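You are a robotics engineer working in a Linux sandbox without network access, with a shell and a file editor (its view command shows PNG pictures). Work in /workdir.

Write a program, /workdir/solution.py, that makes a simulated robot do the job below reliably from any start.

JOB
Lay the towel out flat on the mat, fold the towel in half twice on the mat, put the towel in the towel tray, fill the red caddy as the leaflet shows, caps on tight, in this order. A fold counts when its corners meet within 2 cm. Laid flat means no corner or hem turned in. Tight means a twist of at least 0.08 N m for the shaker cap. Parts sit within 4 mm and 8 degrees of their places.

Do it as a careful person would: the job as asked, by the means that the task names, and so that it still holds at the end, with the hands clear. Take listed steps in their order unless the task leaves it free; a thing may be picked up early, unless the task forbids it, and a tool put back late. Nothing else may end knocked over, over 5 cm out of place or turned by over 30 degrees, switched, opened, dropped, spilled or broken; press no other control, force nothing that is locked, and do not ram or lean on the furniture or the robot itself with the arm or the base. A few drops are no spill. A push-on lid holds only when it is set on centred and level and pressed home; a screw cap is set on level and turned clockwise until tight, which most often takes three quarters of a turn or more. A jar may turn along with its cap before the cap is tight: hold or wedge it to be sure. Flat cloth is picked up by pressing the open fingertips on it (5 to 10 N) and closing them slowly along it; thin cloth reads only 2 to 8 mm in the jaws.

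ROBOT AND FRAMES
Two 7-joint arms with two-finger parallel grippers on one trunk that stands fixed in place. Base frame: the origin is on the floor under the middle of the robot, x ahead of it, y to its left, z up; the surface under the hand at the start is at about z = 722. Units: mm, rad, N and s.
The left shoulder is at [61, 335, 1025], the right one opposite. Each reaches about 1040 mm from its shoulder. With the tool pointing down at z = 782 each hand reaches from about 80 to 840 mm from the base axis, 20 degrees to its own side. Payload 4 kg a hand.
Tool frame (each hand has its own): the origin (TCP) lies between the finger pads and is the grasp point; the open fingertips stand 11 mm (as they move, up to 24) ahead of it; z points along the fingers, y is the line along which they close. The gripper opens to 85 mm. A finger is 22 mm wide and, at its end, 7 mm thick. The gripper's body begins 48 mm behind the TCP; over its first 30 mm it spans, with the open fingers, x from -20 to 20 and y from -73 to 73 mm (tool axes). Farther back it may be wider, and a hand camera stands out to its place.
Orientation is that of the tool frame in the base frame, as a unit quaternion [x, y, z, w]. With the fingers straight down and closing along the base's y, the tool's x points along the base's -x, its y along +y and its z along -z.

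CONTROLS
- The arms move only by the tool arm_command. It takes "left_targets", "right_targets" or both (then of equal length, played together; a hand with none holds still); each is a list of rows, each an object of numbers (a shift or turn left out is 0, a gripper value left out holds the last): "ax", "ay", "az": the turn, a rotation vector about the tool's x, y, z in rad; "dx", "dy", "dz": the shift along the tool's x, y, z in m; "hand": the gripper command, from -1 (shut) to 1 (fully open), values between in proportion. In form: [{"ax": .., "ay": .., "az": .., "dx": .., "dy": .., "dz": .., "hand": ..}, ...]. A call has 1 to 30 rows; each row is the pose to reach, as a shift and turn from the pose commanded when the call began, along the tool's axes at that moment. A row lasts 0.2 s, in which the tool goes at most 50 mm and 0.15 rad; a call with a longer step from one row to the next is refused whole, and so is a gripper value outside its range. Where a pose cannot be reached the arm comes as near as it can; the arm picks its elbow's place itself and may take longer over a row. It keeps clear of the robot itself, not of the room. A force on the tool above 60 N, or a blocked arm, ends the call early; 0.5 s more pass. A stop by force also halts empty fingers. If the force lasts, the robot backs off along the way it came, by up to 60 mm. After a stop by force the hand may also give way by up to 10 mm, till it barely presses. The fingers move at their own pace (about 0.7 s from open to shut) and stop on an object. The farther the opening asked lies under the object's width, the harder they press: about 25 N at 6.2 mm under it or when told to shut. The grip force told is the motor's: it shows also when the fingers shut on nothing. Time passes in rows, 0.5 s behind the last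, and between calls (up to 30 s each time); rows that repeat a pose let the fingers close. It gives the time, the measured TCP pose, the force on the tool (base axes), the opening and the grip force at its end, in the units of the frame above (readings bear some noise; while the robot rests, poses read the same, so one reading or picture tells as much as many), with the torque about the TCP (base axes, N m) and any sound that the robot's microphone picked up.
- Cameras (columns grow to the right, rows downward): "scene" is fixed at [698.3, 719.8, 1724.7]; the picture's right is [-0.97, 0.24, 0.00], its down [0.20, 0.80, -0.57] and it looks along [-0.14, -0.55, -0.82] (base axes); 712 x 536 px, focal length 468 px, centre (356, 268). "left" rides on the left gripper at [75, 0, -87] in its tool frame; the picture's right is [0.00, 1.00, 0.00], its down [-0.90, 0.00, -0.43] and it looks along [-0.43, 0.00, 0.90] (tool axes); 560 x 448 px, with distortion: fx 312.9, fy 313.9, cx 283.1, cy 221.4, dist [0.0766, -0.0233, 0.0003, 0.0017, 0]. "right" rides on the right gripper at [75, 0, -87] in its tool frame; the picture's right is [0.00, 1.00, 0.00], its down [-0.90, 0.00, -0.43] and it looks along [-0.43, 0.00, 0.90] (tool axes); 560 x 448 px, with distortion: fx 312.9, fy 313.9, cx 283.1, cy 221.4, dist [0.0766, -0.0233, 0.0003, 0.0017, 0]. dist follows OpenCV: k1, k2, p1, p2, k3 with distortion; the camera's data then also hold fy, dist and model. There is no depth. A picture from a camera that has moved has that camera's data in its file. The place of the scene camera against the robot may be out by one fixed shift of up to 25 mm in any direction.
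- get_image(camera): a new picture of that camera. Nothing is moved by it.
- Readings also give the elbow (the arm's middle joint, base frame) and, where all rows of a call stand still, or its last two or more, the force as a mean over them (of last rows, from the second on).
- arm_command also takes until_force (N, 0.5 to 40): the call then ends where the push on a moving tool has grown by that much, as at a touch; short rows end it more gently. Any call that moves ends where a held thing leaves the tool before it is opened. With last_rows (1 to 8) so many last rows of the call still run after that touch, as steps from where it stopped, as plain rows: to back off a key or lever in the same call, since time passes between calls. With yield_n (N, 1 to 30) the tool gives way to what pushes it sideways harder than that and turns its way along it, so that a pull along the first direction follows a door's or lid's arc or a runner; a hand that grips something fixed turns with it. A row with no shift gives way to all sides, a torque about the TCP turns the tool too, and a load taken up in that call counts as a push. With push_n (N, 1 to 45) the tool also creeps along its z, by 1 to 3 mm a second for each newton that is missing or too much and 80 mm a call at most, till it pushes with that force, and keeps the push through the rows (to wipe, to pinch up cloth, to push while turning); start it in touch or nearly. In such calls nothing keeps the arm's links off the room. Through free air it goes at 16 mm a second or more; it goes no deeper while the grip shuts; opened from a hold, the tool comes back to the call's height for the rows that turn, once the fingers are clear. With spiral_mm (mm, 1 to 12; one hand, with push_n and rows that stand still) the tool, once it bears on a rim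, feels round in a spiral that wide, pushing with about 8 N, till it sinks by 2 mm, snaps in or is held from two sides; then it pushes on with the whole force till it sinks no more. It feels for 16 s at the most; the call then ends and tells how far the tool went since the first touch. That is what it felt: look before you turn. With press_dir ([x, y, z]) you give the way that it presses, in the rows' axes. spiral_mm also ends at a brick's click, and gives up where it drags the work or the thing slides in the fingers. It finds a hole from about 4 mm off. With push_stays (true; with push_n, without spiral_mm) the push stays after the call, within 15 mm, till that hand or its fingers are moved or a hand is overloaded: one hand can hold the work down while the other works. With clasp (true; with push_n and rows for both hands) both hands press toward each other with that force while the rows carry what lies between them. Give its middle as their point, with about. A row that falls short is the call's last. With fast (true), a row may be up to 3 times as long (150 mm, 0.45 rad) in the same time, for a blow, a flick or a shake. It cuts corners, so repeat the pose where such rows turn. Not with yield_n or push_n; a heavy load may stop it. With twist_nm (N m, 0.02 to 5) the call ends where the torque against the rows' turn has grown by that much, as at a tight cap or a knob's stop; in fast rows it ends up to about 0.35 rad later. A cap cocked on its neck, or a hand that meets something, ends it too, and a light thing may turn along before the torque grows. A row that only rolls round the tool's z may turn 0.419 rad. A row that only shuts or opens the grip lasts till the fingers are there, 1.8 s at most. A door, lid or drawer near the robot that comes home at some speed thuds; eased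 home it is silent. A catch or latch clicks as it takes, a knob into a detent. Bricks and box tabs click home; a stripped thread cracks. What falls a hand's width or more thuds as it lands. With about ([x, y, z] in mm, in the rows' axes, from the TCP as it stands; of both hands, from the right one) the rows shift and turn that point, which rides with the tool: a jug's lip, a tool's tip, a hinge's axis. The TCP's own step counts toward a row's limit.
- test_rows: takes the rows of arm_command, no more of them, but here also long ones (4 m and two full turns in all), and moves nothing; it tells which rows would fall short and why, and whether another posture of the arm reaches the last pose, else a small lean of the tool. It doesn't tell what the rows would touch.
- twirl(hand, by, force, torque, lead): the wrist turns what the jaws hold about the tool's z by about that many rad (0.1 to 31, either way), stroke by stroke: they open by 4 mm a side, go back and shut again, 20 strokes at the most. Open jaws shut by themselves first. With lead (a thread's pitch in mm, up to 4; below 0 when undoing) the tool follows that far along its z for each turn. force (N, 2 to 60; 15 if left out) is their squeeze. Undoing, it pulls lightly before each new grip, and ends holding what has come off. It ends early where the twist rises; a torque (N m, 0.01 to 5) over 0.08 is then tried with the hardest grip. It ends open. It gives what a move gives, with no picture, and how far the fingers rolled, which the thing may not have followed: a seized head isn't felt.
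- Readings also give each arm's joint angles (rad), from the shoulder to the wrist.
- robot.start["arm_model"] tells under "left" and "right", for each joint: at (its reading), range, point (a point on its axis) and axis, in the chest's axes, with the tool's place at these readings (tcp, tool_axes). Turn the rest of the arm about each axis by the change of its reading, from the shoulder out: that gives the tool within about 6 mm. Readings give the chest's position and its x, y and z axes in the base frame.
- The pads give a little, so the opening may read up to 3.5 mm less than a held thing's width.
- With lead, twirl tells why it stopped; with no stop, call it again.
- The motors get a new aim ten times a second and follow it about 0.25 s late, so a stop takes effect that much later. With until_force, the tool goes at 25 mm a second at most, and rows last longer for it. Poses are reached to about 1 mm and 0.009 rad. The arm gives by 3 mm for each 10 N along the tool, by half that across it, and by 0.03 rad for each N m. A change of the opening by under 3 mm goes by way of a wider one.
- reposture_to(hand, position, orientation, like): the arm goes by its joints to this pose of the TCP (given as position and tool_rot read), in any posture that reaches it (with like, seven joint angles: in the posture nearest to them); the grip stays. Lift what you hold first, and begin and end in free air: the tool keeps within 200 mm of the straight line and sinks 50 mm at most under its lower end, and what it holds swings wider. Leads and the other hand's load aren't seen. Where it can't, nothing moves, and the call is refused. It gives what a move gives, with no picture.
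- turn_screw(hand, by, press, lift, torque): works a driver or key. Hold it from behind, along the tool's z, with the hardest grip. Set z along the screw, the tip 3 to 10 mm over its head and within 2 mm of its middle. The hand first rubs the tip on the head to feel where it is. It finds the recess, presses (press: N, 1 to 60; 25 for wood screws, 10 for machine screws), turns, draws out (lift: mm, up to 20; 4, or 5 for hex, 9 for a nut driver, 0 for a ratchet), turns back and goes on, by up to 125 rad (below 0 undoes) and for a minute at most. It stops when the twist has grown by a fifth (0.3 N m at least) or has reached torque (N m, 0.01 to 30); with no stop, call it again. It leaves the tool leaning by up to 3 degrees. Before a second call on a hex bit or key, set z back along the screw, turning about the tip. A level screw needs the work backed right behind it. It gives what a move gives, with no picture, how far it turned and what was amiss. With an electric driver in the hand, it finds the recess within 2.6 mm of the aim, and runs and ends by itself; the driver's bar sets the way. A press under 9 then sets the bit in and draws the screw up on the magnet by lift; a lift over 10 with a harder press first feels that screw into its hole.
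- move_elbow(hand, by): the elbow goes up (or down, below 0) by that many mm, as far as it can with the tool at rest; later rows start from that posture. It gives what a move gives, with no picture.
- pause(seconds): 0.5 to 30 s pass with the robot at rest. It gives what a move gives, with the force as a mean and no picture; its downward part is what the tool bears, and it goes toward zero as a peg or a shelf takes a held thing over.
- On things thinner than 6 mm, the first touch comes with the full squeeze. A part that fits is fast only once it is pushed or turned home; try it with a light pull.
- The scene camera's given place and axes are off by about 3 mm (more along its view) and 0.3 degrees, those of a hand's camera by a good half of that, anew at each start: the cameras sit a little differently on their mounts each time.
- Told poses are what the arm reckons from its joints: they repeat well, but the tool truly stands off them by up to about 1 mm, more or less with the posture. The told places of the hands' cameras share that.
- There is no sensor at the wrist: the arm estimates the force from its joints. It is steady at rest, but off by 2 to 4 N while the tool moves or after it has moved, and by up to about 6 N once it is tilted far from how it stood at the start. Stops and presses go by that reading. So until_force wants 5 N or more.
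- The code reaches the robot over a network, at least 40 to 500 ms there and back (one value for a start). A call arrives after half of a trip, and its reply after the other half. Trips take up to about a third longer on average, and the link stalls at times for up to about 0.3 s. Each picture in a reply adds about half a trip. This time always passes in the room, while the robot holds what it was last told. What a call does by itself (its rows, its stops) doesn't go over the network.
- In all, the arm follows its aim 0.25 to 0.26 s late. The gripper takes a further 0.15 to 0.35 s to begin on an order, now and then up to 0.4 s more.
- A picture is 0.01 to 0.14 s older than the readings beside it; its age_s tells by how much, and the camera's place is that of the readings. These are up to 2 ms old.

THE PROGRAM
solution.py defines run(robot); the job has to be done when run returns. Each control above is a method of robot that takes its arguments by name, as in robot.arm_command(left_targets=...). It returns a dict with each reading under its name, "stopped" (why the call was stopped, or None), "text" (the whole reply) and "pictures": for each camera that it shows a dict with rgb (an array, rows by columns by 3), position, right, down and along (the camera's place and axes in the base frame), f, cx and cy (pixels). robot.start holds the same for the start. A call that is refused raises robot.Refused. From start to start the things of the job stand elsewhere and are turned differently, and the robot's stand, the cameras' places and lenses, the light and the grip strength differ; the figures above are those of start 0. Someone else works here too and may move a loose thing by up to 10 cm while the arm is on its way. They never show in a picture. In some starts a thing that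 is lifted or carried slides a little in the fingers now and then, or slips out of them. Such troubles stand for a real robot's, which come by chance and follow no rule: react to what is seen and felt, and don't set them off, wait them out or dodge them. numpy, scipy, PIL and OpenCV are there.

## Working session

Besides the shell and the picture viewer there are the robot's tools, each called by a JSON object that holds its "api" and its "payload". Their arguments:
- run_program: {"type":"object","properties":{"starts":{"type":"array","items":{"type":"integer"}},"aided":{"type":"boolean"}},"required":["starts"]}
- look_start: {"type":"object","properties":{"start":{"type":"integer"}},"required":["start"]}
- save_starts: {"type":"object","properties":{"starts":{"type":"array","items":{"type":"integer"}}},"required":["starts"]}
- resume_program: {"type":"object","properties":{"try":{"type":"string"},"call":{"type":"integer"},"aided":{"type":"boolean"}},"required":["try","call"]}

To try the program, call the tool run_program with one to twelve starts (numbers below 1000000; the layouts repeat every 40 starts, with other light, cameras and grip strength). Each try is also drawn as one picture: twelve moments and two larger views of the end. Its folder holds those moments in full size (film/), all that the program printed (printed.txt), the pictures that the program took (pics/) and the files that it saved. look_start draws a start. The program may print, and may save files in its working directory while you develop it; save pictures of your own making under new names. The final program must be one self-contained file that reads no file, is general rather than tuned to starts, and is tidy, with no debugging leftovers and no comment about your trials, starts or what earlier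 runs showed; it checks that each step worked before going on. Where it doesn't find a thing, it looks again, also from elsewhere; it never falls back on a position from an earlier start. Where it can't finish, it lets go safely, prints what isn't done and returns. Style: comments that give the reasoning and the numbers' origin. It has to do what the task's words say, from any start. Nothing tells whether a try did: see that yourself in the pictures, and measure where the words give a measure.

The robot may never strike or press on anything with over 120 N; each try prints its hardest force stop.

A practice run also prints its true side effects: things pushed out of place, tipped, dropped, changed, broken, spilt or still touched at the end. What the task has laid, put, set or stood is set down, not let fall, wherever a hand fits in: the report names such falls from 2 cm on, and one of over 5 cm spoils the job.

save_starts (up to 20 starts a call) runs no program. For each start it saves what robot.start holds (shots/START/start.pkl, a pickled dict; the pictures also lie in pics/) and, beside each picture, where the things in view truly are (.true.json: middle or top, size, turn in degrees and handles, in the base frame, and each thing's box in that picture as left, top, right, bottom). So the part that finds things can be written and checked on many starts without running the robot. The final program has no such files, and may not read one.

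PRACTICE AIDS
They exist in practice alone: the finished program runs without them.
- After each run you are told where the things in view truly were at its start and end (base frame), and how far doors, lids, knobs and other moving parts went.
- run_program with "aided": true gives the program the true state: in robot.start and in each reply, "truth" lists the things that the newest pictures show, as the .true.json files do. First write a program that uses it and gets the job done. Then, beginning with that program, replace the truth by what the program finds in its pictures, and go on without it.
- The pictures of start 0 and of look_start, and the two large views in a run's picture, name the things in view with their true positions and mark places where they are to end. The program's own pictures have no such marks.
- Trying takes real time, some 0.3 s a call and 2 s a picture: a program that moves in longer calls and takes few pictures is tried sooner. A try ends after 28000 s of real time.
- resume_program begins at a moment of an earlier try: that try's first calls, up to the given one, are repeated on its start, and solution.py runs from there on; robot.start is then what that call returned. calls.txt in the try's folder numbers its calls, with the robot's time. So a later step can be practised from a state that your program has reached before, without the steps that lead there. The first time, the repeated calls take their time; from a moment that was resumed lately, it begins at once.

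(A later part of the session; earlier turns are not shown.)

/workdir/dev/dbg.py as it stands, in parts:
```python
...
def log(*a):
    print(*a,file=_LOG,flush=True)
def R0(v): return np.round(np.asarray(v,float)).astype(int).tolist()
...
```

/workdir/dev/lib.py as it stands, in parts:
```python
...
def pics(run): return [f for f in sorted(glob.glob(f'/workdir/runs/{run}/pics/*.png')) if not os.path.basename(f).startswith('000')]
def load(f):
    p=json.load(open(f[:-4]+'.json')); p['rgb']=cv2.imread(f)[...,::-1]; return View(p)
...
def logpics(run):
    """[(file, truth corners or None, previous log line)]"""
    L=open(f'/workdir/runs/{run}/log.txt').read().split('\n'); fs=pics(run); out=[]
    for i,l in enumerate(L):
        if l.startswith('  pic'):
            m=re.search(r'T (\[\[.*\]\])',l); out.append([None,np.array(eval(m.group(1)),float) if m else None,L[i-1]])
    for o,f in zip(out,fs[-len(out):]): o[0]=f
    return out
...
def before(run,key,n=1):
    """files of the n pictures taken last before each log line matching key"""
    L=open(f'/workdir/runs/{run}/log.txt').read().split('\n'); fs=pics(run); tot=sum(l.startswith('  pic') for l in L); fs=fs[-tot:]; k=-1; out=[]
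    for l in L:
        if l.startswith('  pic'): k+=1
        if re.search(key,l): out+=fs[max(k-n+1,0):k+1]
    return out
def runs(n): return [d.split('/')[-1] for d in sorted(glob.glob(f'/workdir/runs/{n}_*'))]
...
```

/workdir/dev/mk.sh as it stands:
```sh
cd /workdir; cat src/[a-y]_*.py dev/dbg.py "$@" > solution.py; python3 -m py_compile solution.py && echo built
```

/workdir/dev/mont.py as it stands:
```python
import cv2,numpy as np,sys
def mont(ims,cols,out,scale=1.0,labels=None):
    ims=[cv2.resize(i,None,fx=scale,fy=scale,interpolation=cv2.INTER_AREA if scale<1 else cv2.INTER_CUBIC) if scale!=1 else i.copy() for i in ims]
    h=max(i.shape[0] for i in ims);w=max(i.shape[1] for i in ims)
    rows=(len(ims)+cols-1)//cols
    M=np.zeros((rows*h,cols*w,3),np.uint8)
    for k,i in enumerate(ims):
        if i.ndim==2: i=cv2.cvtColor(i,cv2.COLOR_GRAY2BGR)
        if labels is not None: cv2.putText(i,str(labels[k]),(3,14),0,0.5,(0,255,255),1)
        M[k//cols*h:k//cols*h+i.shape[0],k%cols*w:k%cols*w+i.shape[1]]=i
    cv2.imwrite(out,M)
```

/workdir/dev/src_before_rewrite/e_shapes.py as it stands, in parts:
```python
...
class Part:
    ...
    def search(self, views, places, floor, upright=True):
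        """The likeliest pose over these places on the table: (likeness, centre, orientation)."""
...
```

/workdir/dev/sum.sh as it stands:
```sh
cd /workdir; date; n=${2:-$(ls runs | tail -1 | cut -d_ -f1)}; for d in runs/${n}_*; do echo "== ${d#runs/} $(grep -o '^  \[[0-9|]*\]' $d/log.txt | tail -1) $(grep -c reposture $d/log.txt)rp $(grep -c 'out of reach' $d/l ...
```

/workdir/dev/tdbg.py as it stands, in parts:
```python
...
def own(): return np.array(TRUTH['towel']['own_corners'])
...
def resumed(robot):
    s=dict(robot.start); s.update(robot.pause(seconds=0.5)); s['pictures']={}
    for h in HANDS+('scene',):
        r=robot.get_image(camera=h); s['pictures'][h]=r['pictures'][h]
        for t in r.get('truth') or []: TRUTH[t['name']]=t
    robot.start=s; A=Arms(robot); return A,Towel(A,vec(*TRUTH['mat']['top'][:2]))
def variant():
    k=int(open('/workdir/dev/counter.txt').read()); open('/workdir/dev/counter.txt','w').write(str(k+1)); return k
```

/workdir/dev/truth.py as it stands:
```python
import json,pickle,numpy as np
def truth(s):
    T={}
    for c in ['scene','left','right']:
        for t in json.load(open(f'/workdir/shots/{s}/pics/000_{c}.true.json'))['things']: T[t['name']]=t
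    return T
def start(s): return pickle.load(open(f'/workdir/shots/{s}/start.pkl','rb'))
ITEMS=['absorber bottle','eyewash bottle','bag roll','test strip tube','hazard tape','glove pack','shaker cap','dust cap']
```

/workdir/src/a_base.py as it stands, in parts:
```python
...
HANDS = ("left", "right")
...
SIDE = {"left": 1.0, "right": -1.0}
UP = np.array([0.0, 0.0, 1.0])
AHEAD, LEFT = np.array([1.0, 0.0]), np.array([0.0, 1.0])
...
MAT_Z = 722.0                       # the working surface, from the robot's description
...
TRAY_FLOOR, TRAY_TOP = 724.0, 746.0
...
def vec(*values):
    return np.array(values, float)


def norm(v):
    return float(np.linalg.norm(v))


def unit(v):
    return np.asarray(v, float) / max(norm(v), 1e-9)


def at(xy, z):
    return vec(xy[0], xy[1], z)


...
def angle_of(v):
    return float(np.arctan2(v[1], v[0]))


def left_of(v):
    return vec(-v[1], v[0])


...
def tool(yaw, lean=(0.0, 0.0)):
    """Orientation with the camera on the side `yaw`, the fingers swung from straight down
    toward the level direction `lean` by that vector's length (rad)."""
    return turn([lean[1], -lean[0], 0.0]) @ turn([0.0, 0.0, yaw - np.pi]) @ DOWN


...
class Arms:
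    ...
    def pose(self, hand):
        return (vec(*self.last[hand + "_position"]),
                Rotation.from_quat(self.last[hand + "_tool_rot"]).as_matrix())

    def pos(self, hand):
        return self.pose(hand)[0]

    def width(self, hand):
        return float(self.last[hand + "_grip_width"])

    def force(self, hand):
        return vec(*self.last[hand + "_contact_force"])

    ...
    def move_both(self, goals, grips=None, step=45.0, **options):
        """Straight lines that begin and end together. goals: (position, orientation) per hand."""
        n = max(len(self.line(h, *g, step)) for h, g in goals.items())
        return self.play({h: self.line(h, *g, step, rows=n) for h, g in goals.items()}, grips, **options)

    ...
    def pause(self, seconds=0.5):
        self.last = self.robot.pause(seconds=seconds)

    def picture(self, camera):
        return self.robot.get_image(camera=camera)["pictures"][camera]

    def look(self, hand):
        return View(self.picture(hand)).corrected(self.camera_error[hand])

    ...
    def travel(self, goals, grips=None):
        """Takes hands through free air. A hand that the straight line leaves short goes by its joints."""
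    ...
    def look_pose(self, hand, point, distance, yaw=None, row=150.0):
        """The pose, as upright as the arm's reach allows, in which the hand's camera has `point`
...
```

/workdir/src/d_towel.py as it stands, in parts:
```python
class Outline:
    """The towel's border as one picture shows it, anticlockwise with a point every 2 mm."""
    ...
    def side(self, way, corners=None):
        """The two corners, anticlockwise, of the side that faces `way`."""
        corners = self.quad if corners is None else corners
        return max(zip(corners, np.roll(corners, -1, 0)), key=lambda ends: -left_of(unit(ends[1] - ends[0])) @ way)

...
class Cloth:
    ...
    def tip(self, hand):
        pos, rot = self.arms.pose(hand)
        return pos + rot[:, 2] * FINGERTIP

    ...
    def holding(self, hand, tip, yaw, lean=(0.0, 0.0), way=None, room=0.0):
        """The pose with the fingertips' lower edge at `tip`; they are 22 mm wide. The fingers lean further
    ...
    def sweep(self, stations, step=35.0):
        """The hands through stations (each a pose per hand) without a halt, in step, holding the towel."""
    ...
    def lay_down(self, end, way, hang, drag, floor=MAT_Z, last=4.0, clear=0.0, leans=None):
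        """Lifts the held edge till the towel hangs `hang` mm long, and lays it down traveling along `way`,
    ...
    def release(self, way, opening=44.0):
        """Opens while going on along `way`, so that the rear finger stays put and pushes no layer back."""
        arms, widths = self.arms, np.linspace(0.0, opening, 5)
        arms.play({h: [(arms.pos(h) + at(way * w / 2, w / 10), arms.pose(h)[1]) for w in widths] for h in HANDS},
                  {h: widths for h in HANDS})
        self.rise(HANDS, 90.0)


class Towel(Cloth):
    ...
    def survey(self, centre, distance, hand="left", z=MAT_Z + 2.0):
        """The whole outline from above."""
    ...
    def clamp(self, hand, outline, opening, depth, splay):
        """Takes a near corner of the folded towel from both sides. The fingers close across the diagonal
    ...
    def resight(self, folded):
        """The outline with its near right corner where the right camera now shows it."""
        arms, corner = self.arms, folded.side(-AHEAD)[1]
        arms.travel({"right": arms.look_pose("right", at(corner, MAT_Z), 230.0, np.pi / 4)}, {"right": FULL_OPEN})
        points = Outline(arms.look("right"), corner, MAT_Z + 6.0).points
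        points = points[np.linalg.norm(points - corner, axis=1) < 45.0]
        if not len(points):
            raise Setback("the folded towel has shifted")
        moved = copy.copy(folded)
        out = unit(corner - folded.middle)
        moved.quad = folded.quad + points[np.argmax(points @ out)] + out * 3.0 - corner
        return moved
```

View /workdir/dev/a.png

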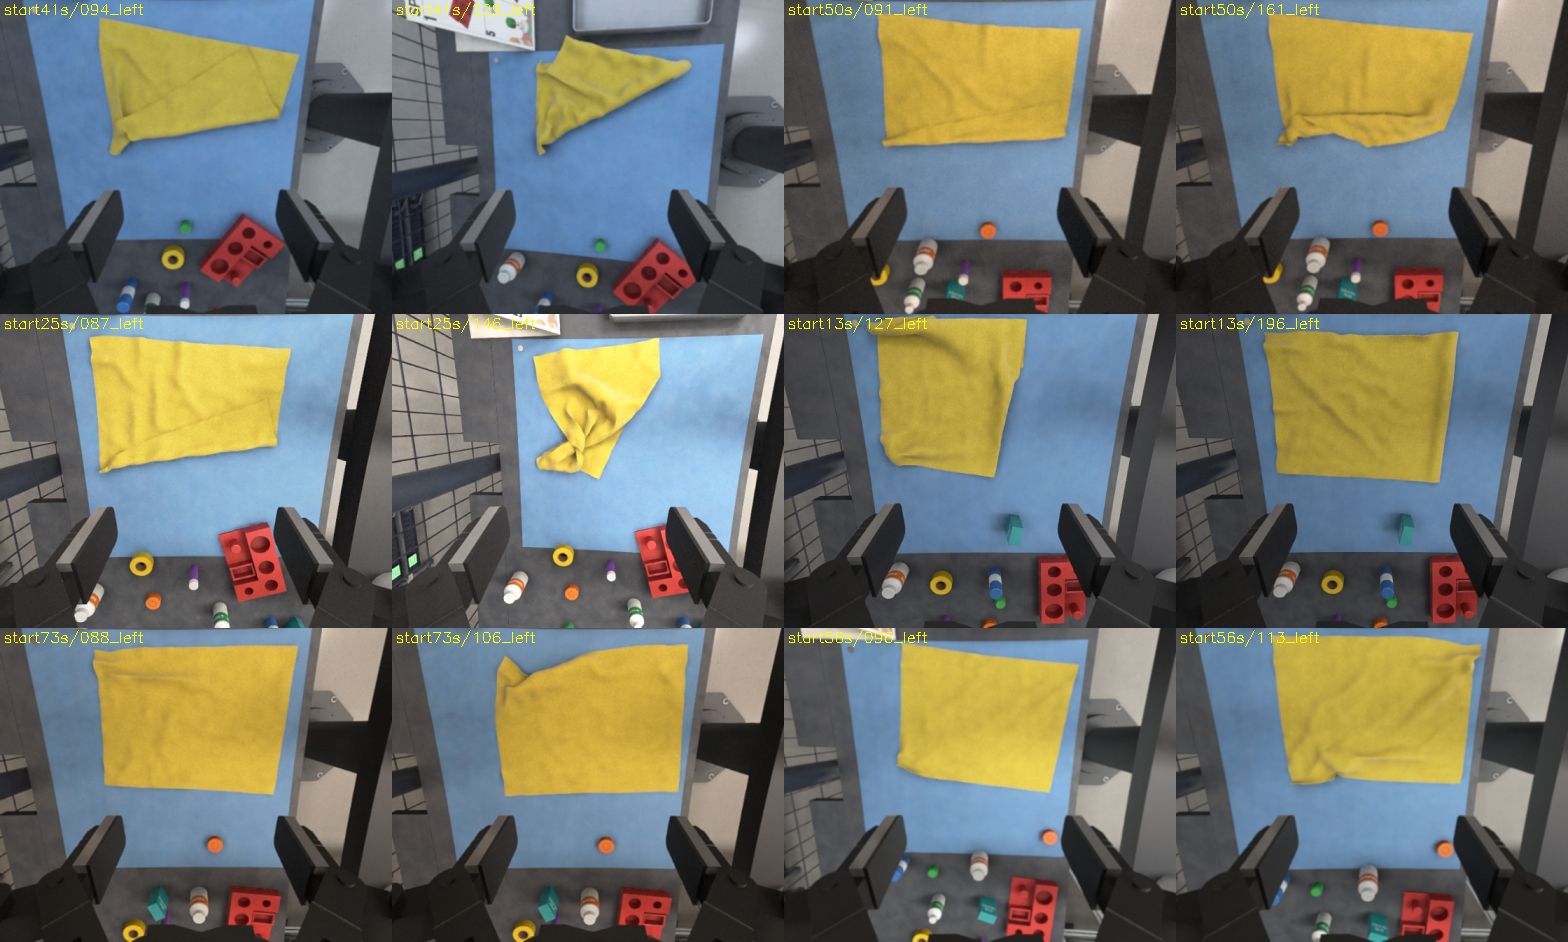

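```bash
cd /workdir; for d in runs/022_*; do echo -n "${d#runs/022_start}: "; awk '/^> draw_flat/{p=$4} /^< tauten/{t=$3} /^R flat/{printf "%s(%d>%d a%s) ", $3,p,t,$(NF-7)}' $d/log.txt | cut -c1-200; echo; done; for d in runs/036_*; do echo -n "${d#runs/036_start}: "; awk '/^> draw_flat/{p=$4;w=$3;n=0} /^  \[/{n++; if(n==2){s="";for(i=1;i<=NF;i++) if($i~/^w[0-9]/) s=s $i}} /^R flat/{printf "%d/%d %s a%s | ", w,p,s,$9}' $d/log.txt | cut -c1-260; echo; done
```

```text
0: first2(170>239 a0.937) v3(172>178 a0.958) v0(185>178 a0.942) v1(266>265 a0.955) 

1: first0(170>211 a0.928) v0(173>185 a0.936) v1(262>263 a0.942) 

10: first1(170>270 a0.936) v0(174>182 a0.939) v1(259>263 a0.957) v2(198>210 a0.956) v3(187>194 a0.966) 

16: 
18: first1(170>245 a0.812) v3(129>150 a0.804) v0(127>119 a0.79) v1(222>248 a0.732) v2(118>128 a0.707) v3(123>146 a0.784) v0(111>101 a0.739) 

20: first2(170>228 a0.921) v1(267>269 a0.913) v2(194>211 a0.939) v3(171>179 a0.954) 

21: first2(170>215 a0.945) v0(175>195 a0.944) v1(262>269 a0.962) v2(204>205 a0.945) v3(169>160 a0.964) 

25: first1(170>260 a0.836) v3(149>231 a0.887) v0(171>180 a0.87) v1(262>268 a0.948) v2(210>232 a0.915) v3(176>192 a0.931) v0(170>176 a0.926) 

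32: 
33: first2(170>250 a0.485) v2(84>118 a0.704) v3(125>115 a0.727) v0(141>160 a0.705) v1(173>189 a0.697) v2(179>190 a0.931) v3(171>180 a0.957) 

36: first0(170>212 a0.93) v3(173>191 a0.948) v0(175>191 a0.952) 

7: first2(170>248 a0.949) v1(269>272 a0.961) v2(199>203 a0.945) v3(177>179 a0.962) 

0: 
13: 1/208 w1.2w2.9 a0.646 | 1/208 w1.6w6.8 a0.865 | -1/175 w6.8w4.0 a0.891 | 1/173 w2.3w7.2 a0.901 | -1/170 w10.8w3.2 a0.911 | 1/167 w2.3w3.2 a0.811 | 1/208 w2.3w3.2 a0.869 | 1/168 w2.3w2.9 a0.872 | -1/168 w2.3w3.2 a0.942 | -1/162 w2.9w3.6 a0.859 | 

14: 1/208 w2.0w2.0 a0.923 | -1/172 w10.8w10.0 a0.953 | 

25: 1/208 w1.5w3.2 a0.706 | 1/208 w2.5w2.8 a0.497 | 1/208 w2.0w2.8 a0.671 | 

30: 1/208 w1.6w2.8 a0.93 | -1/172 w10.4w2.8 a0.953 | 1/171 w3.2w2.8 a0.966 | 1/208 w1.6w3.2 a0.819 | 

32: 1/208 w2.4w10.4 a0.93 | -1/173 w10.4w2.8 a0.952 | 1/184 w8.8w10.0 a0.971 | 

41: 1/208 w1.6w2.7 a0.569 | 1/208 w1.2w2.3 a0.384 | 

47: 1/208 w2.0w2.4 a0.931 | -1/171 w10.8w3.2 a0.962 | 1/208 w2.0w2.4 a0.903 | -1/171 w10.8w3.6 a0.93 | 1/180 w2.8w2.8 a0.967 | 

50: 1/208 w1.5w10.6 a0.751 | 1/208 w2.3w10.3 a0.698 | 1/208 w9.1w2.7 a0.69 | 

56: 1/208 w1.2w2.8 a0.937 | -1/169 w2.8w2.8 a0.879 | 1/176 w2.8w2.8 a0.949 | -1/165 w3.2w2.8 a0.909 | -1/150 w4.0w2.8 a0.782 | 1/208 w1.6w4.0 a0.43 | 

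58: 1/208 w1.6w10.4 a0.938 | -1/172 w10.0w2.4 a0.953 | 

73: 1/208 w1.7w2.8 a0.908 | -1/172 w10.4w2.8 a0.888 | 1/208 w1.7w2.8 a0.588 | 
```

```bash
cd /workdir; head -3 runs/036_start50/calls.txt; cat > dev/call.py <<'E'
import sys,re
# call.py run regex : call numbers just before each log line matching regex
run,key=sys.argv[1],sys.argv[2]
calls=[]
for l in open(f'/workdir/runs/{run}/calls.txt'):
    m=re.match(r'\s*(\d+)\D+?([\d.]+) s',l) or re.match(r'\s*(\d+)\s+([\d.]+)',l)
    if m: calls.append((int(m.group(1)),float(m.group(2)),l))
moves=[c for c in calls if 'arm_command' in c[2]]
k=0
for l in open(f'/workdir/runs/{run}/log.txt'):
    m=re.match(r'  \[(\d+)\|',l)
    if m: t=float(m.group(1))
    elif re.search(key,l): print(min(moves,key=lambda c:abs(c[1]-t))[:2],l.strip()[:70])
E
python3 dev/call.py 036_start50 '^> draw_flat'; python3 dev/call.py 036_start41 '^> draw_flat'; python3 dev/call.py 036_start25 '^> draw_flat'
```

```text
1 2.4 s arm_command
2 3.3 s arm_command
3 12.9 s reposture_to
(62, 121.7) > draw_flat 1.0 208.0
(122, 247.7) > draw_flat 1.0 208.0
(188, 381.2) > draw_flat 1.0 208.0
(66, 111.3) > draw_flat 1.0 208.0
(126, 230.1) > draw_flat 1.0 208.0
(182, 335.6) > draw_flat 1.0 208.0
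(59, 113.9) > draw_flat 1.0 208.0
(106, 217.6) > draw_flat 1.0 208.0
(169, 335.1) > draw_flat 1.0 208.0
```

```bash
cd /workdir; cat > dev/e21.py <<'E'
def body(robot):
    A,T=resumed(robot); y=T.lane+20
    def held(x,z,w): return {h:T.holding(h,vec(x,y+SIDE[h]*w/2,MAT_Z+z),0.0 if h=='right' else 1.4,AHEAD*0.3) for h in HANDS}
    def shot(t): A.picture('scene'); log('R',t,R0(own()),[A.width(h) for h in HANDS],R0(A.force('left')))
    shot('start')
    T.sweep([held(520,250,196)],45); shot('low')
    T.sweep([held(520,430,208)],45); shot('hang')
    A.pause(2); shot('wait')
    for w in (218,228,238,248):
        A.move_both(held(520,430,w),step=5); shot(w)
E
bash dev/mk.sh dev/tdbg.py dev/e21.py
```

```text
built
```

{"api": "resume_program", "payload": {"try": "036_start50", "call": 62, "aided": true}}

```text
start 50: the program ran to its end; ended at 137 s after 19 calls; force stops 0; side effects: sk cloth is still touched; picture: runs/037_start50/film.png
truly, at the start (base frame, mm): towel middle [685.0, 140.0, 743.0], its own corners [[641.0, 212.0, 723.0], [746.0, 192.0, 733.0], [724.0, 144.0, 760.0], [604.0, 42.0, 725.0]], 24% lying open; mat top [600.0, 5.0, 722.0], turned -90.0 degrees; tray top [510.0, -390.0, 724.0], turned -90.0 degrees; spill kit caddy middle [430.0, 446.0, 736.0], turned -89.0 degrees; absorber bottle middle [680.0, 283.0, 759.0], turned 126.0 degrees; eyewash bottle middle [714.0, 394.0, 757.0], turned -126.0 degrees; bag roll middle [678.0, 553.0, 755.0], turned -75.0 degrees; test strip tube middle [588.0, 332.0, 750.0], turned -141.0 degrees; hazard tape middle [811.0, 352.0, 729.0], turned 99.0 degrees; glove pack middle [616.0, 404.0, 750.0], turned -115.0 degrees; shaker cap middle [529.0, 232.0, 729.0], turned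 126.0 degrees; dust cap middle [545.0, 536.0, 730.0], turned -143.0 degrees; towel tray middle [510.0, -390.0, 735.0], turned -90.0 degrees
truly, at the end (base frame, mm): towel middle [493.0, -86.0, 999.0], its own corners [[404.0, -17.0, 829.0], [470.0, -212.0, 802.0], [535.0, -189.0, 1146.0], [515.0, 49.0, 1163.0]], 10% lying open; mat top [600.0, 5.0, 722.0], turned -90.0 degrees; tray top [510.0, -390.0, 724.0], turned -90.0 degrees; spill kit caddy middle [430.0, 446.0, 736.0], turned -89.0 degrees; absorber bottle middle [680.0, 283.0, 759.0], turned 126.0 degrees; eyewash bottle middle [714.0, 394.0, 757.0], turned -126.0 degrees; bag roll middle [678.0, 553.0, 755.0], turned -75.0 degrees; test strip tube middle [588.0, 332.0, 750.0], turned -141.0 degrees; hazard tape middle [811.0, 352.0, 729.0], turned 99.0 degrees; glove pack middle [616.0, 404.0, 750.0], turned -115.0 degrees; shaker cap middle [529.0, 232.0, 729.0], turned 126.0 degrees; dust cap middle [545.0, 536.0, 730.0], turned -143.0 degrees
```

```bash
cd /workdir; bash dev/sum.sh '^R' | sed "s/'//g"; cd dev; python3 - <<'E'
from lib import *
r=runs('037')[0]; fs=[f for f in pics(r) if 'scene' in f][-8:]
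ims=[cv2.resize(cv2.imread(f)[20:300,230:510],None,fx=1.4,fy=1.4,interpolation=cv2.INTER_CUBIC) for f in fs]
cv2.imwrite('a.png',np.vstack([np.hstack(ims[:4]),np.hstack(ims[4:])]))
E
```

```text
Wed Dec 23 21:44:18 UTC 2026
== 037_start50   [137|272] 0rp 0oor
R start [[545,-65,732],[400,-218,723],[509,20,808],[405,140,829]] [1.5,10.6] [-2,-1,0]
R low [[456,-246,784],[382,-190,723],[537,-171,966],[517,29,984]] [1.5,10.6] [-1,0,0]
R hang [[448,-99,828],[493,-218,804],[536,-176,1147],[517,35,1162]] [1.5,10.6] [0,-1,2]
R wait [[435,-89,827],[469,-213,805],[536,-176,1147],[517,35,1162]] [1.5,10.6] [0,-1,1]
R 218 [[430,-51,821],[475,-213,802],[537,-179,1146],[518,39,1163]] [1.5,10.6] [0,-4,2]
R 228 [[410,-24,824],[465,-213,803],[535,-182,1146],[516,41,1164]] [1.5,11.0] [1,-10,1]
R 238 [[406,4,827],[480,-219,802],[536,-187,1146],[516,47,1163]] [1.5,11.0] [0,-16,2]
R 248 [[402,-19,829],[471,-212,802],[535,-189,1146],[515,49,1163]] [1.5,11.8] [1,-22,0]
```

View /workdir/dev/a.png

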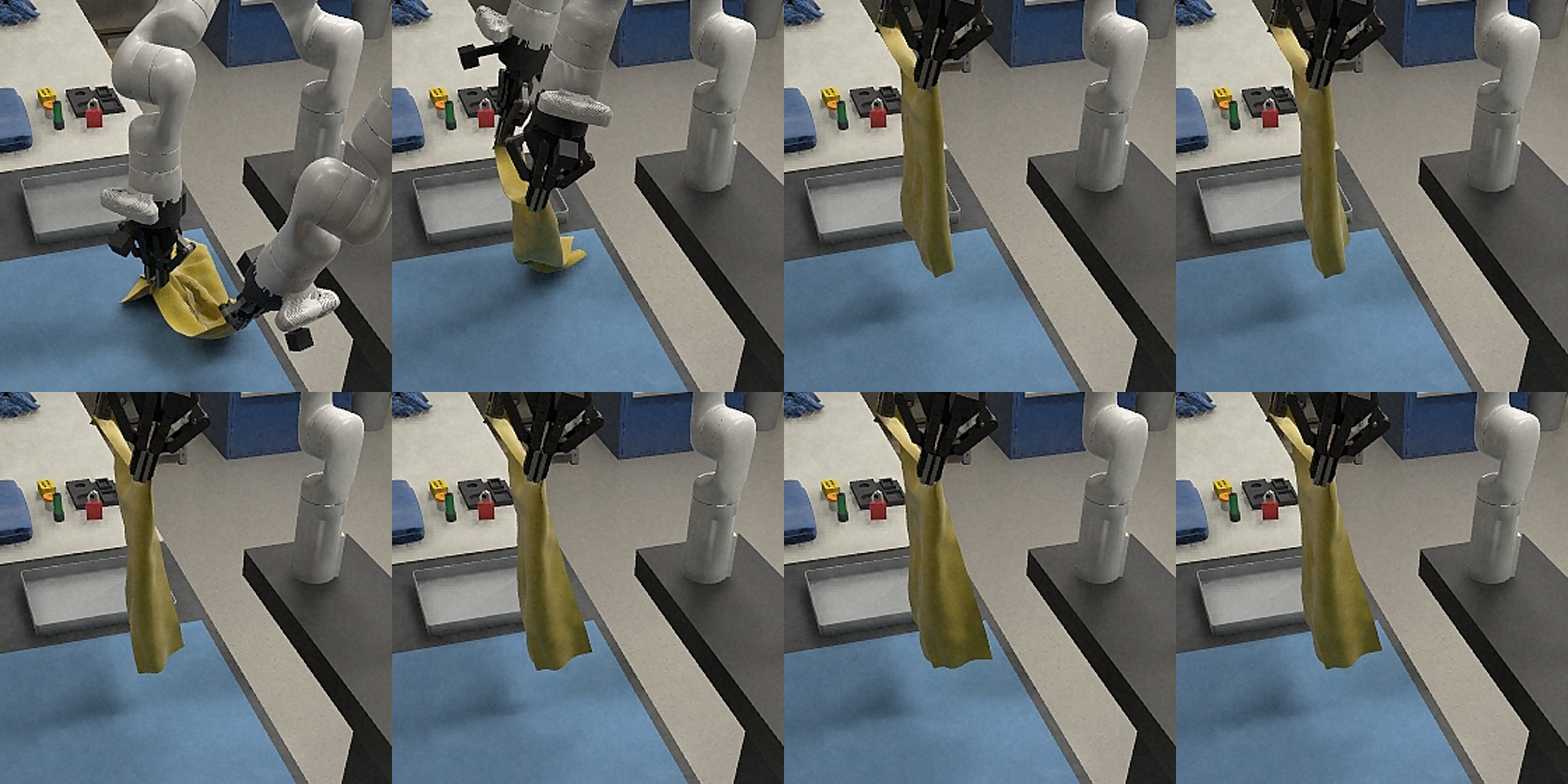

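```bash
cd /workdir/dev; python3 - <<'E'
from lib import *
ims=[];lab=[]
for r in runs('036'):
    L=open(f'/workdir/runs/{r}/log.txt').read().split('\n')
    for i,l in enumerate(L):
        if re.match('R seen (380|330|400)',l):
            C=np.array(eval(re.search(r'T (\[\[.*\]\])',L[i-1]).group(1)),float)
            if '380' in l[:11]:
                o=np.argsort(C[:,1]); rr=sorted(o[:2],key=lambda k:C[k,2]); ll=sorted(o[2:],key=lambda k:C[k,2]); order=[rr[0],rr[1],ll[1],ll[0]]
                print(r[9:],'f1',R0((C[rr[1]]-C[rr[0]])[:2]),R0((C[ll[1]]-C[ll[0]])[:2]),end=' ')
            else: print(l[7:10],str(R0(C[order]-np.r_[C[order][:,:2].mean(0),722])).replace(', ',','),end='\n' if '400' in l[:11] else ' ')
    for f in before(r,'^R seen (330|400)'): ims.append(cv2.imread(f)[:330,90:470]); lab.append(r[9:]+' '+f[-14:-4])
print(); mont(ims,4,'/workdir/dev/a.png',1.0,lab)
E
grep -B6 "isn't in view" ../runs/036_start47/log.txt | cut -c1-150 | head -8
```

```text
14 f1 [-3, -1] [-5, 1] 330 [[5,-2,1],[-1,-8,1],[-5,6,1],[2,4,1]] 400 [[6,-2,5],[6,-8,7],[-14,8,9],[2,2,10]]
30 f1 [-1, 6] [-5, 3] 330 [[0,-2,2],[-1,-10,1],[-2,6,2],[3,4,1]] 32 f1 [-5, 7] [-5, 2] 330 [[-4,4,1],[-8,-22,2],[4,10,4],[8,8,2]] 400 [[-12,14,3],[22,-32,3],[-6,13,12],[-4,6,10]]
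47 f1 [-3, 0] [5, 2] 330 [[2,2,1],[-2,-9,1],[2,2,3],[-2,5,4]] 47 f1 [-6, 0] [4, 2] 330 [[0,2,1],[-5,-11,2],[4,5,1],[0,5,4]] 400 [[-2,-6,3],[7,-10,3],[1,6,3],[-7,10,17]]
58 f1 [-4, 1] [-4, -2] 330 [[-2,2,1],[-5,-13,1],[3,6,3],[4,4,2]] 400 [[-6,-5,7],[-2,-5,6],[0,7,5],[6,2,3]]

  [271|651] n10 l [426,-54,748]>[427,-56,747] w6.4 F[0,1,8] {'push_n': 8.0} 
R w [6.4] 
< clamp [[-0.0, -1.0], [0.7, -0.7]]
  [272|657] n3 l [420,-61,754]>[421,-58,750] w6.0 F[4,1,0]  
  [275|664] n8 r [365,-221,849]>[365,-222,848] w85.2 F[0,0,0]  
  pic 23 right T [[412,-48,728],[423,-65,726],[420,-61,724],[416,-56,728]] 0.22 770.0
R SETBACK the towel isn't in view
```

View /workdir/dev/a.png

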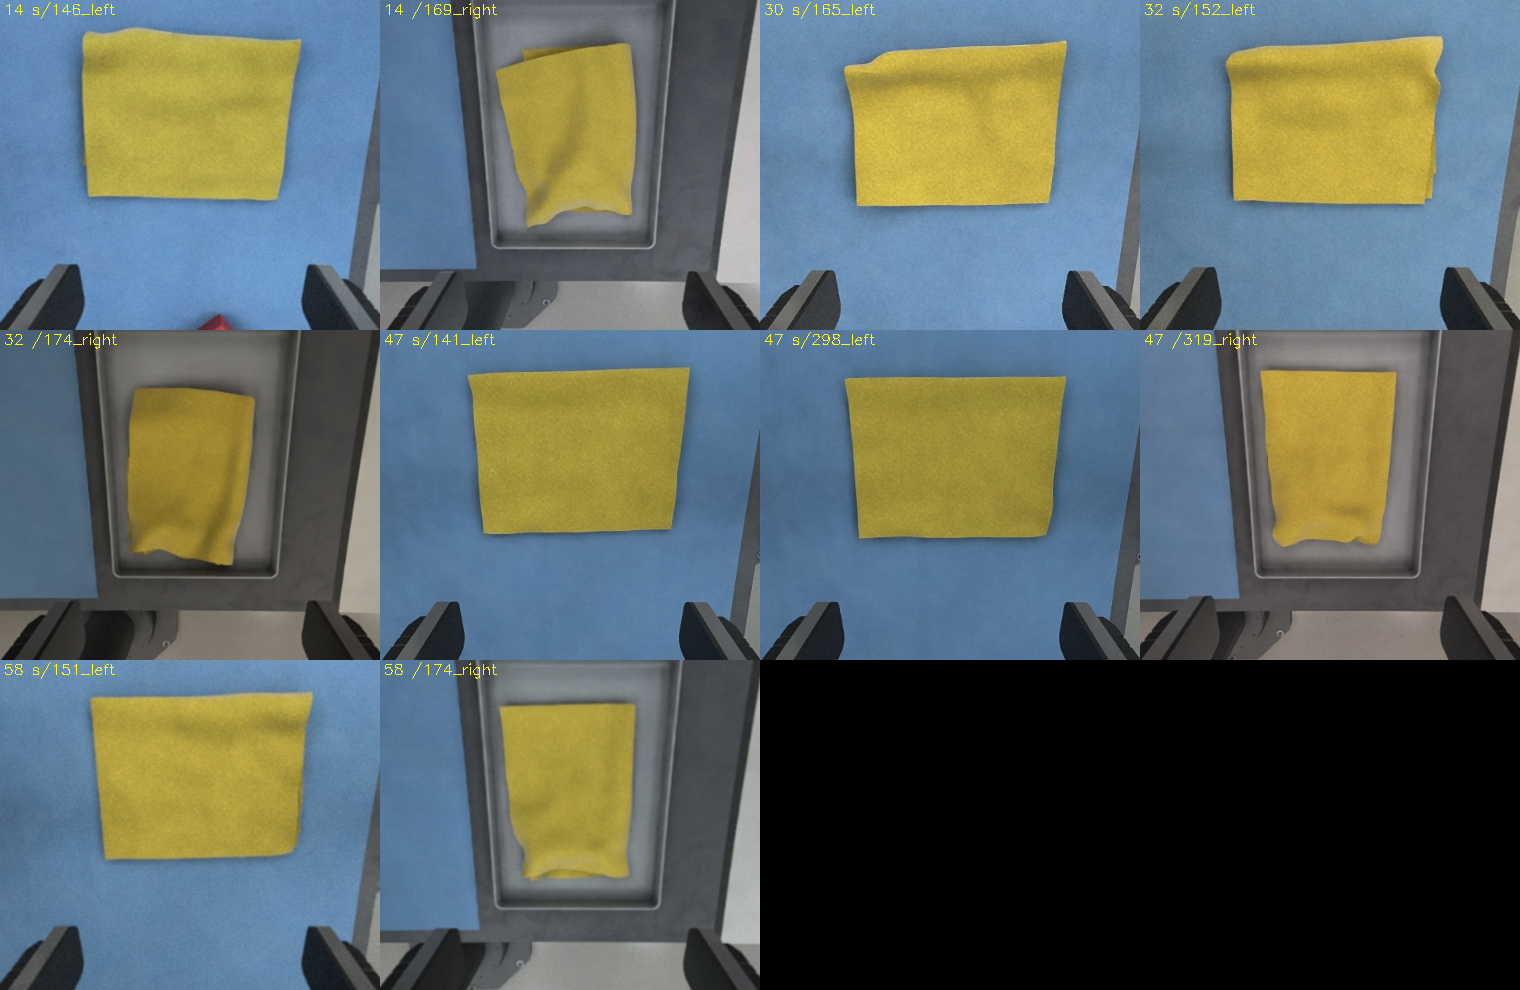

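```bash
cd /workdir/dev; python3 - <<'E'
from lib import *
ims=[];lab=[]
for r in ['036_start47','036_start30','036_start14','036_start58','036_start32']:
    L=open(f'/workdir/runs/{r}/log.txt').read()
    for f in before(r,"^> clamp right|towel isn't in view"): ims.append(cv2.imread(f)); lab.append(r[9:]+' '+f[-14:-4])
mont(ims,3,'/workdir/dev/a.png',0.9,lab)
E
cd ..; for s in 47 30 14 58 32; do python3 dev/call.py 036_start$s '^R seen 330'; done
```

```text
(110, 253.3) R seen 330 [202, 203, 152, 150] d3 [2, 4, 6, 12, 12, 14] d2 [4, 14] 0.
(252, 581.6) R seen 330 [203, 202, 152, 152] d3 [4, 5, 5, 14, 17, 18] d2 [4, 18] 0.
(132, 319.4) R seen 330 [206, 200, 146, 150] d3 [5, 7, 8, 8, 15, 16] d2 [7, 16] 0.2
(115, 239.2) R seen 330 [204, 199, 154, 146] d3 [7, 7, 9, 12, 13, 15] d2 [7, 15] 0.
(119, 309.2) R seen 330 [205, 200, 150, 149] d3 [2, 6, 7, 15, 19, 21] d2 [6, 21] 0.
(120, 278.2) R seen 330 [213, 194, 142, 157] d3 [6, 10, 14, 26, 34, 34] d2 [10, 34]
```

View /workdir/dev/a.png

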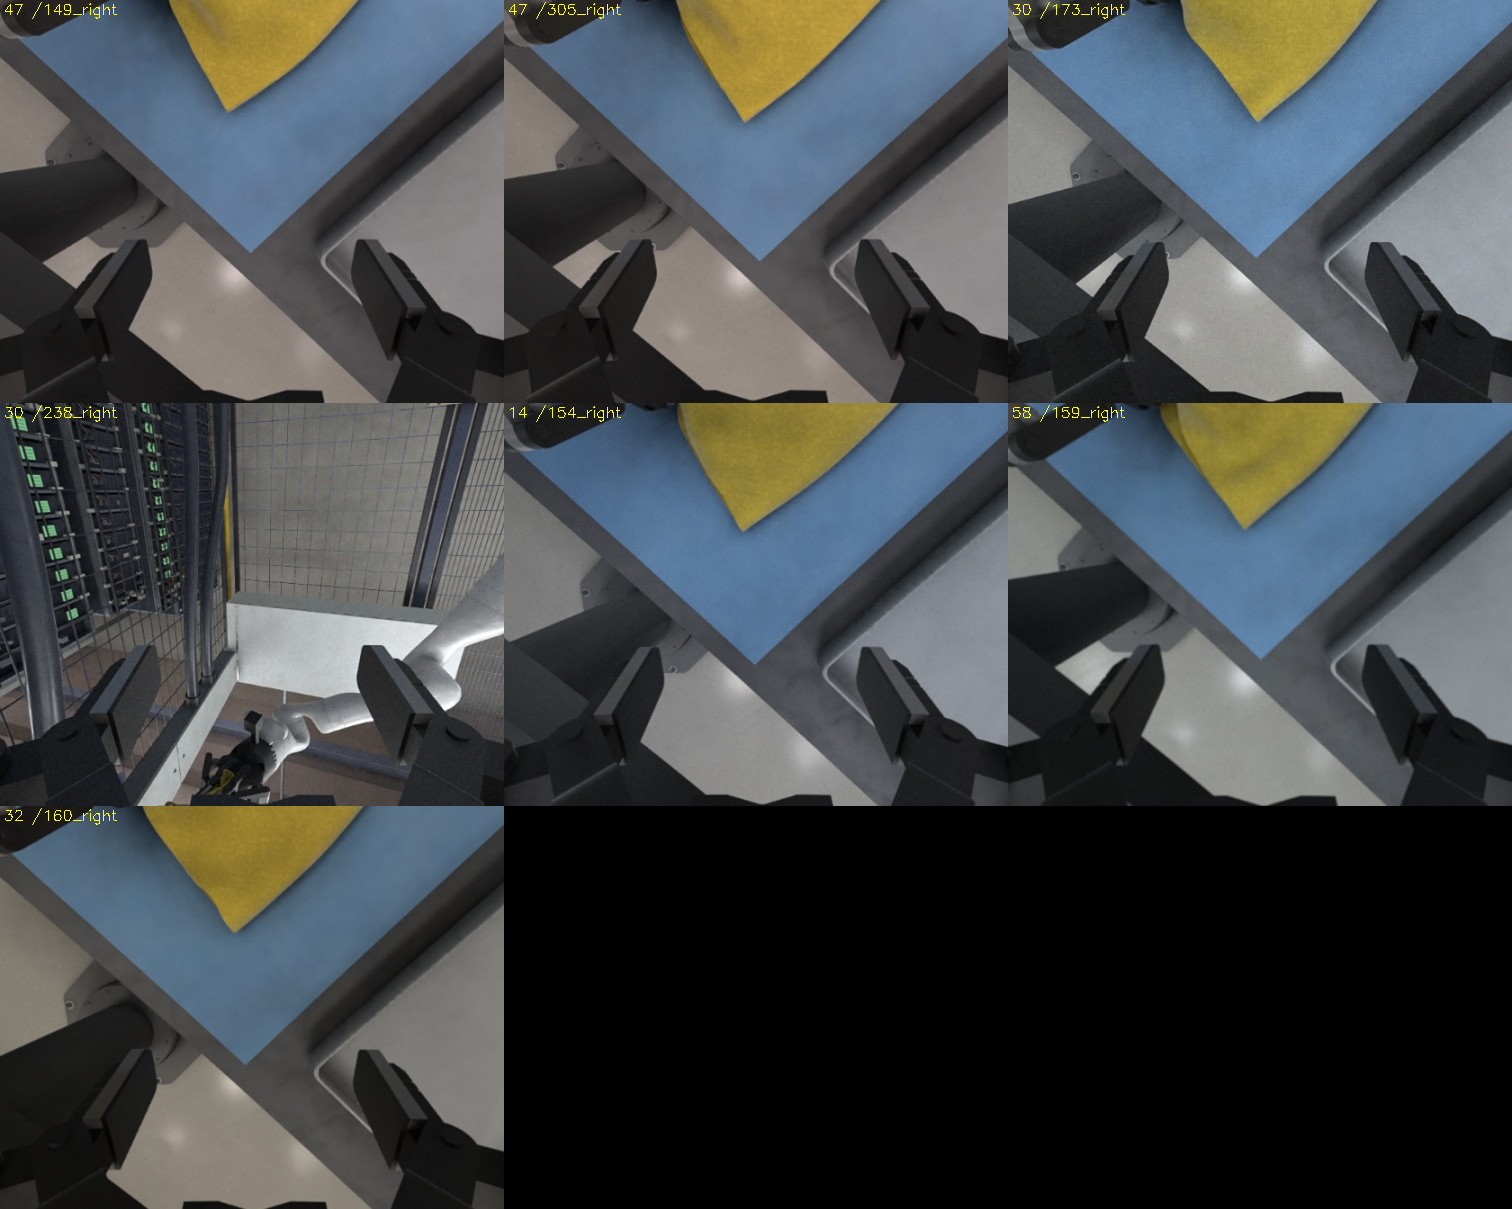

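```bash
cd /workdir; python3 - <<'E'
p='/workdir/src/d_towel.py'; s=open(p).read()
s=s.replace("arms.look_pose(\"right\", at(corner, MAT_Z), 230.0, np.pi / 4)","arms.look_pose(\"right\", at(corner, MAT_Z), 260.0, np.pi / 4, 200.0)")
open(p,'w').write(s)
E
cat > dev/order.py <<'E'
from lib import *
out={}
for r in runs(sys.argv[1]):
    L=open(f'/workdir/runs/{r}/log.txt').read().split('\n')
    for i,l in enumerate(L):
        if l.startswith('R flat') : C=np.array(eval(re.search(r'T (\[\[.*\]\])',L[i-1]).group(1)),float)
        if l.startswith('R seen 330'):
            D=np.array(eval(re.search(r'T (\[\[.*\]\])',L[i-1]).group(1)),float); c=C[:,:2]-C[:,:2].mean(0)
            o=[int(np.argmax(c@w)) for w in ((-1,-1),(1,-1),(1,1),(-1,1))]
            out[str(R0(D[0]))]=o; print(r,o,str(R0(D[o]-np.r_[D[:,:2].mean(0),722])).replace(', ',','))
json.dump(out,open('order.json','w'))
E
(cd dev; python3 order.py 036)
cat > dev/e22.py <<'E'
import json
def layers(tag,A,cam='scene'):
    A.picture(cam); C=own()[ORDER]; d=max(norm(a-b) for a in C for b in C)
    log('R',tag,round(d),str(R0(C-np.r_[C[:,:2].mean(0),C[:,2].min()])).replace(', ',','),'z',round(C[:,2].min()-722),[A.width(h) for h in HANDS])
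ORDER=[]
def start(robot):
    A,T=resumed(robot); O=json.load(open('/workdir/dev/order.json'))
    ORDER[:]=O[min(O,key=lambda k:norm(np.array(eval(k))-own()[0]))]
    return A,T,Outline(A.look('left'))
def body(robot):
    A,T,folded=start(robot); k=variant(); tray=T.mat+vec(-90,-395)
    op,depth=[(84,28),(60,42),(84,37),(50,33)][k%4]; log('R var',op,depth); layers('start',A)
    along,diagonal=T.clamp('left',folded,op,depth,0.0)
    c=folded.side(-AHEAD)[0]
    rot=tool(np.pi/2,LEFT*0.0); A.travel({'right':A.look_pose('right',at(c,MAT_Z+10),200,0.6,150)}); layers('clamp',A,'right')
    T.sweep([{'left':T.holding('left',T.tip('left')+at(along*12.0,4.0),angle_of(diagonal),diagonal*0.6)}])
    T.clamp('right',T.resight(folded),70.0,17.0,0.25); layers('both',A)
    closer=unit(T.tip('left')-T.tip('right'))*4.0
    A.move_both({h:(A.pos(h)-closer*SIDE[h]+UP*10.0,A.pose(h)[1]) for h in HANDS})
    way=-AHEAD; sw=T.sweep; n=[0]
    def sweep(*a):
        sw(*a); n[0]+=1
        if n[0] in (2,4): layers('hang' if n[0]==2 else 'laid',A,'right' if n[0]==4 else 'scene')
    T.sweep=sweep
    T.lay_down(tray+way*(103-depth),way,208.0-depth,55.0,TRAY_FLOOR,8.0,20.0,{h:-way*0.2+left_of(way)*SIDE[h]*0.55 for h in HANDS})
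    T.release(way*0.3,50.0); T.survey(tray,300.0,'right',TRAY_FLOOR+4.0); layers('end',A,'right')
E
echo 0 > dev/counter.txt; bash dev/mk.sh dev/tdbg.py dev/e22.py
```

```text
036_start14 [1, 2, 3, 0] [[-1,-8,1],[5,-2,1],[2,4,1],[-5,6,1]]
036_start30 [1, 2, 3, 0] [[-1,-10,1],[0,-2,2],[3,4,1],[-2,6,2]]
036_start32 [1, 2, 3, 0] [[-8,-22,2],[-4,4,1],[8,8,2],[4,10,4]]
036_start47 [1, 2, 3, 0] [[-2,-9,1],[2,2,1],[2,2,3],[-2,5,4]]
036_start47 [1, 2, 3, 0] [[-5,-11,2],[0,2,1],[4,5,1],[0,5,4]]
036_start58 [1, 2, 3, 0] [[-5,-13,1],[-2,2,1],[4,4,2],[3,6,3]]
built
```

{"api": "resume_program", "payload": {"try": "036_start14", "call": 116, "aided": true}}

```text
start 14: the program ran to its end; ended at 261 s after 13 calls; force stops 0; side effects: sk cloth is still touched; picture: runs/038_start14/film.png
truly, at the start (base frame, mm): towel middle [747.0, 207.0, 740.0], its own corners [[707.0, 252.0, 723.0], [811.0, 253.0, 731.0], [778.0, 194.0, 752.0], [642.0, 101.0, 723.0]], 27% lying open; mat top [600.0, 105.0, 722.0], turned -90.0 degrees; tray top [510.0, -290.0, 724.0], turned -90.0 degrees; spill kit caddy middle [508.0, 307.0, 738.0], turned -141.0 degrees; absorber bottle middle [627.0, 465.0, 757.0], turned 61.0 degrees; eyewash bottle middle [379.0, 590.0, 757.0], turned -78.0 degrees; bag roll middle [663.0, 271.0, 757.0], turned 88.0 degrees; test strip tube middle [369.0, 405.0, 750.0], turned 119.0 degrees; hazard tape middle [855.0, 511.0, 729.0], turned 47.0 degrees; glove pack middle [807.0, 383.0, 751.0], turned 74.0 degrees; shaker cap middle [686.0, 383.0, 727.0], turned -13.0 degrees; dust cap middle [678.0, 568.0, 730.0], turned 23.0 degrees
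truly, at the end (base frame, mm): towel middle [504.0, -10.0, 732.0], its own corners [[423.0, 71.0, 749.0], [427.0, 49.0, 723.0], [426.0, 53.0, 730.0], [426.0, 55.0, 745.0]], 21% lying open; mat top [600.0, 105.0, 722.0], turned -90.0 degrees; tray top [510.0, -290.0, 724.0], turned -90.0 degrees; spill kit caddy middle [508.0, 307.0, 738.0], turned -141.0 degrees; absorber bottle middle [627.0, 465.0, 757.0], turned 61.0 degrees; eyewash bottle middle [379.0, 590.0, 757.0], turned -78.0 degrees; bag roll middle [663.0, 271.0, 757.0], turned 88.0 degrees; test strip tube middle [369.0, 405.0, 750.0], turned 119.0 degrees; hazard tape middle [855.0, 511.0, 729.0], turned 47.0 degrees; glove pack middle [807.0, 383.0, 751.0], turned 74.0 degrees; shaker cap middle [686.0, 383.0, 727.0], turned -13.0 degrees; dust cap middle [678.0, 568.0, 730.0], turned 23.0 degrees; towel tray middle [510.0, -290.0, 735.0], turned -90.0 degrees
```

{"api": "resume_program", "payload": {"try": "036_start14", "call": 116, "aided": true}}

```text
start 14: the program ran to its end; ended at 256 s after 13 calls; force stops 0; side effects: sk cloth is still touched; picture: runs/039_start14/film.png
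truly, at the start (base frame, mm): towel middle [747.0, 207.0, 740.0], its own corners [[707.0, 252.0, 723.0], [811.0, 253.0, 731.0], [778.0, 194.0, 752.0], [642.0, 101.0, 723.0]], 27% lying open; mat top [600.0, 105.0, 722.0], turned -90.0 degrees; tray top [510.0, -290.0, 724.0], turned -90.0 degrees; spill kit caddy middle [508.0, 307.0, 738.0], turned -141.0 degrees; absorber bottle middle [627.0, 465.0, 757.0], turned 61.0 degrees; eyewash bottle middle [379.0, 590.0, 757.0], turned -78.0 degrees; bag roll middle [663.0, 271.0, 757.0], turned 88.0 degrees; test strip tube middle [369.0, 405.0, 750.0], turned 119.0 degrees; hazard tape middle [855.0, 511.0, 729.0], turned 47.0 degrees; glove pack middle [807.0, 383.0, 751.0], turned 74.0 degrees; shaker cap middle [686.0, 383.0, 727.0], turned -13.0 degrees; dust cap middle [678.0, 568.0, 730.0], turned 23.0 degrees
truly, at the end (base frame, mm): towel middle [506.0, -12.0, 730.0], its own corners [[415.0, 62.0, 745.0], [420.0, 52.0, 723.0], [424.0, 52.0, 737.0], [425.0, 54.0, 745.0]], 22% lying open; mat top [600.0, 105.0, 722.0], turned -90.0 degrees; tray top [510.0, -290.0, 724.0], turned -90.0 degrees; spill kit caddy middle [508.0, 307.0, 738.0], turned -141.0 degrees; absorber bottle middle [627.0, 465.0, 757.0], turned 61.0 degrees; eyewash bottle middle [379.0, 590.0, 757.0], turned -78.0 degrees; bag roll middle [663.0, 271.0, 757.0], turned 88.0 degrees; test strip tube middle [369.0, 405.0, 750.0], turned 119.0 degrees; hazard tape middle [855.0, 511.0, 729.0], turned 47.0 degrees; glove pack middle [807.0, 383.0, 751.0], turned 74.0 degrees; shaker cap middle [686.0, 383.0, 727.0], turned -13.0 degrees; dust cap middle [678.0, 568.0, 730.0], turned 23.0 degrees; towel tray middle [510.0, -290.0,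 735.0], turned -90.0 degrees
```

{"api": "resume_program", "payload": {"try": "036_start14", "call": 116, "aided": true}}

```text
start 14: the program ran to its end; ended at 257 s after 13 calls; force stops 0; side effects: sk cloth is still touched; picture: runs/040_start14/film.png
truly, at the start (base frame, mm): towel middle [747.0, 207.0, 740.0], its own corners [[707.0, 252.0, 723.0], [811.0, 253.0, 731.0], [778.0, 194.0, 752.0], [642.0, 101.0, 723.0]], 27% lying open; mat top [600.0, 105.0, 722.0], turned -90.0 degrees; tray top [510.0, -290.0, 724.0], turned -90.0 degrees; spill kit caddy middle [508.0, 307.0, 738.0], turned -141.0 degrees; absorber bottle middle [627.0, 465.0, 757.0], turned 61.0 degrees; eyewash bottle middle [379.0, 590.0, 757.0], turned -78.0 degrees; bag roll middle [663.0, 271.0, 757.0], turned 88.0 degrees; test strip tube middle [369.0, 405.0, 750.0], turned 119.0 degrees; hazard tape middle [855.0, 511.0, 729.0], turned 47.0 degrees; glove pack middle [807.0, 383.0, 751.0], turned 74.0 degrees; shaker cap middle [686.0, 383.0, 727.0], turned -13.0 degrees; dust cap middle [678.0, 568.0, 730.0], turned 23.0 degrees
truly, at the end (base frame, mm): towel middle [506.0, -12.0, 732.0], its own corners [[423.0, 68.0, 756.0], [431.0, 46.0, 742.0], [427.0, 53.0, 738.0], [427.0, 55.0, 749.0]], 21% lying open; mat top [600.0, 105.0, 722.0], turned -90.0 degrees; tray top [510.0, -290.0, 724.0], turned -90.0 degrees; spill kit caddy middle [508.0, 307.0, 738.0], turned -141.0 degrees; absorber bottle middle [627.0, 465.0, 757.0], turned 61.0 degrees; eyewash bottle middle [379.0, 590.0, 757.0], turned -78.0 degrees; bag roll middle [663.0, 271.0, 757.0], turned 88.0 degrees; test strip tube middle [369.0, 405.0, 750.0], turned 119.0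 degrees; hazard tape middle [855.0, 511.0, 729.0], turned 47.0 degrees; glove pack middle [807.0, 383.0, 751.0], turned 74.0 degrees; shaker cap middle [686.0, 383.0, 727.0], turned -13.0 degrees; dust cap middle [678.0, 568.0, 730.0], turned 23.0 degrees; towel tray middle [510.0, -290.0, 735.0], turned -90.0 degrees
```

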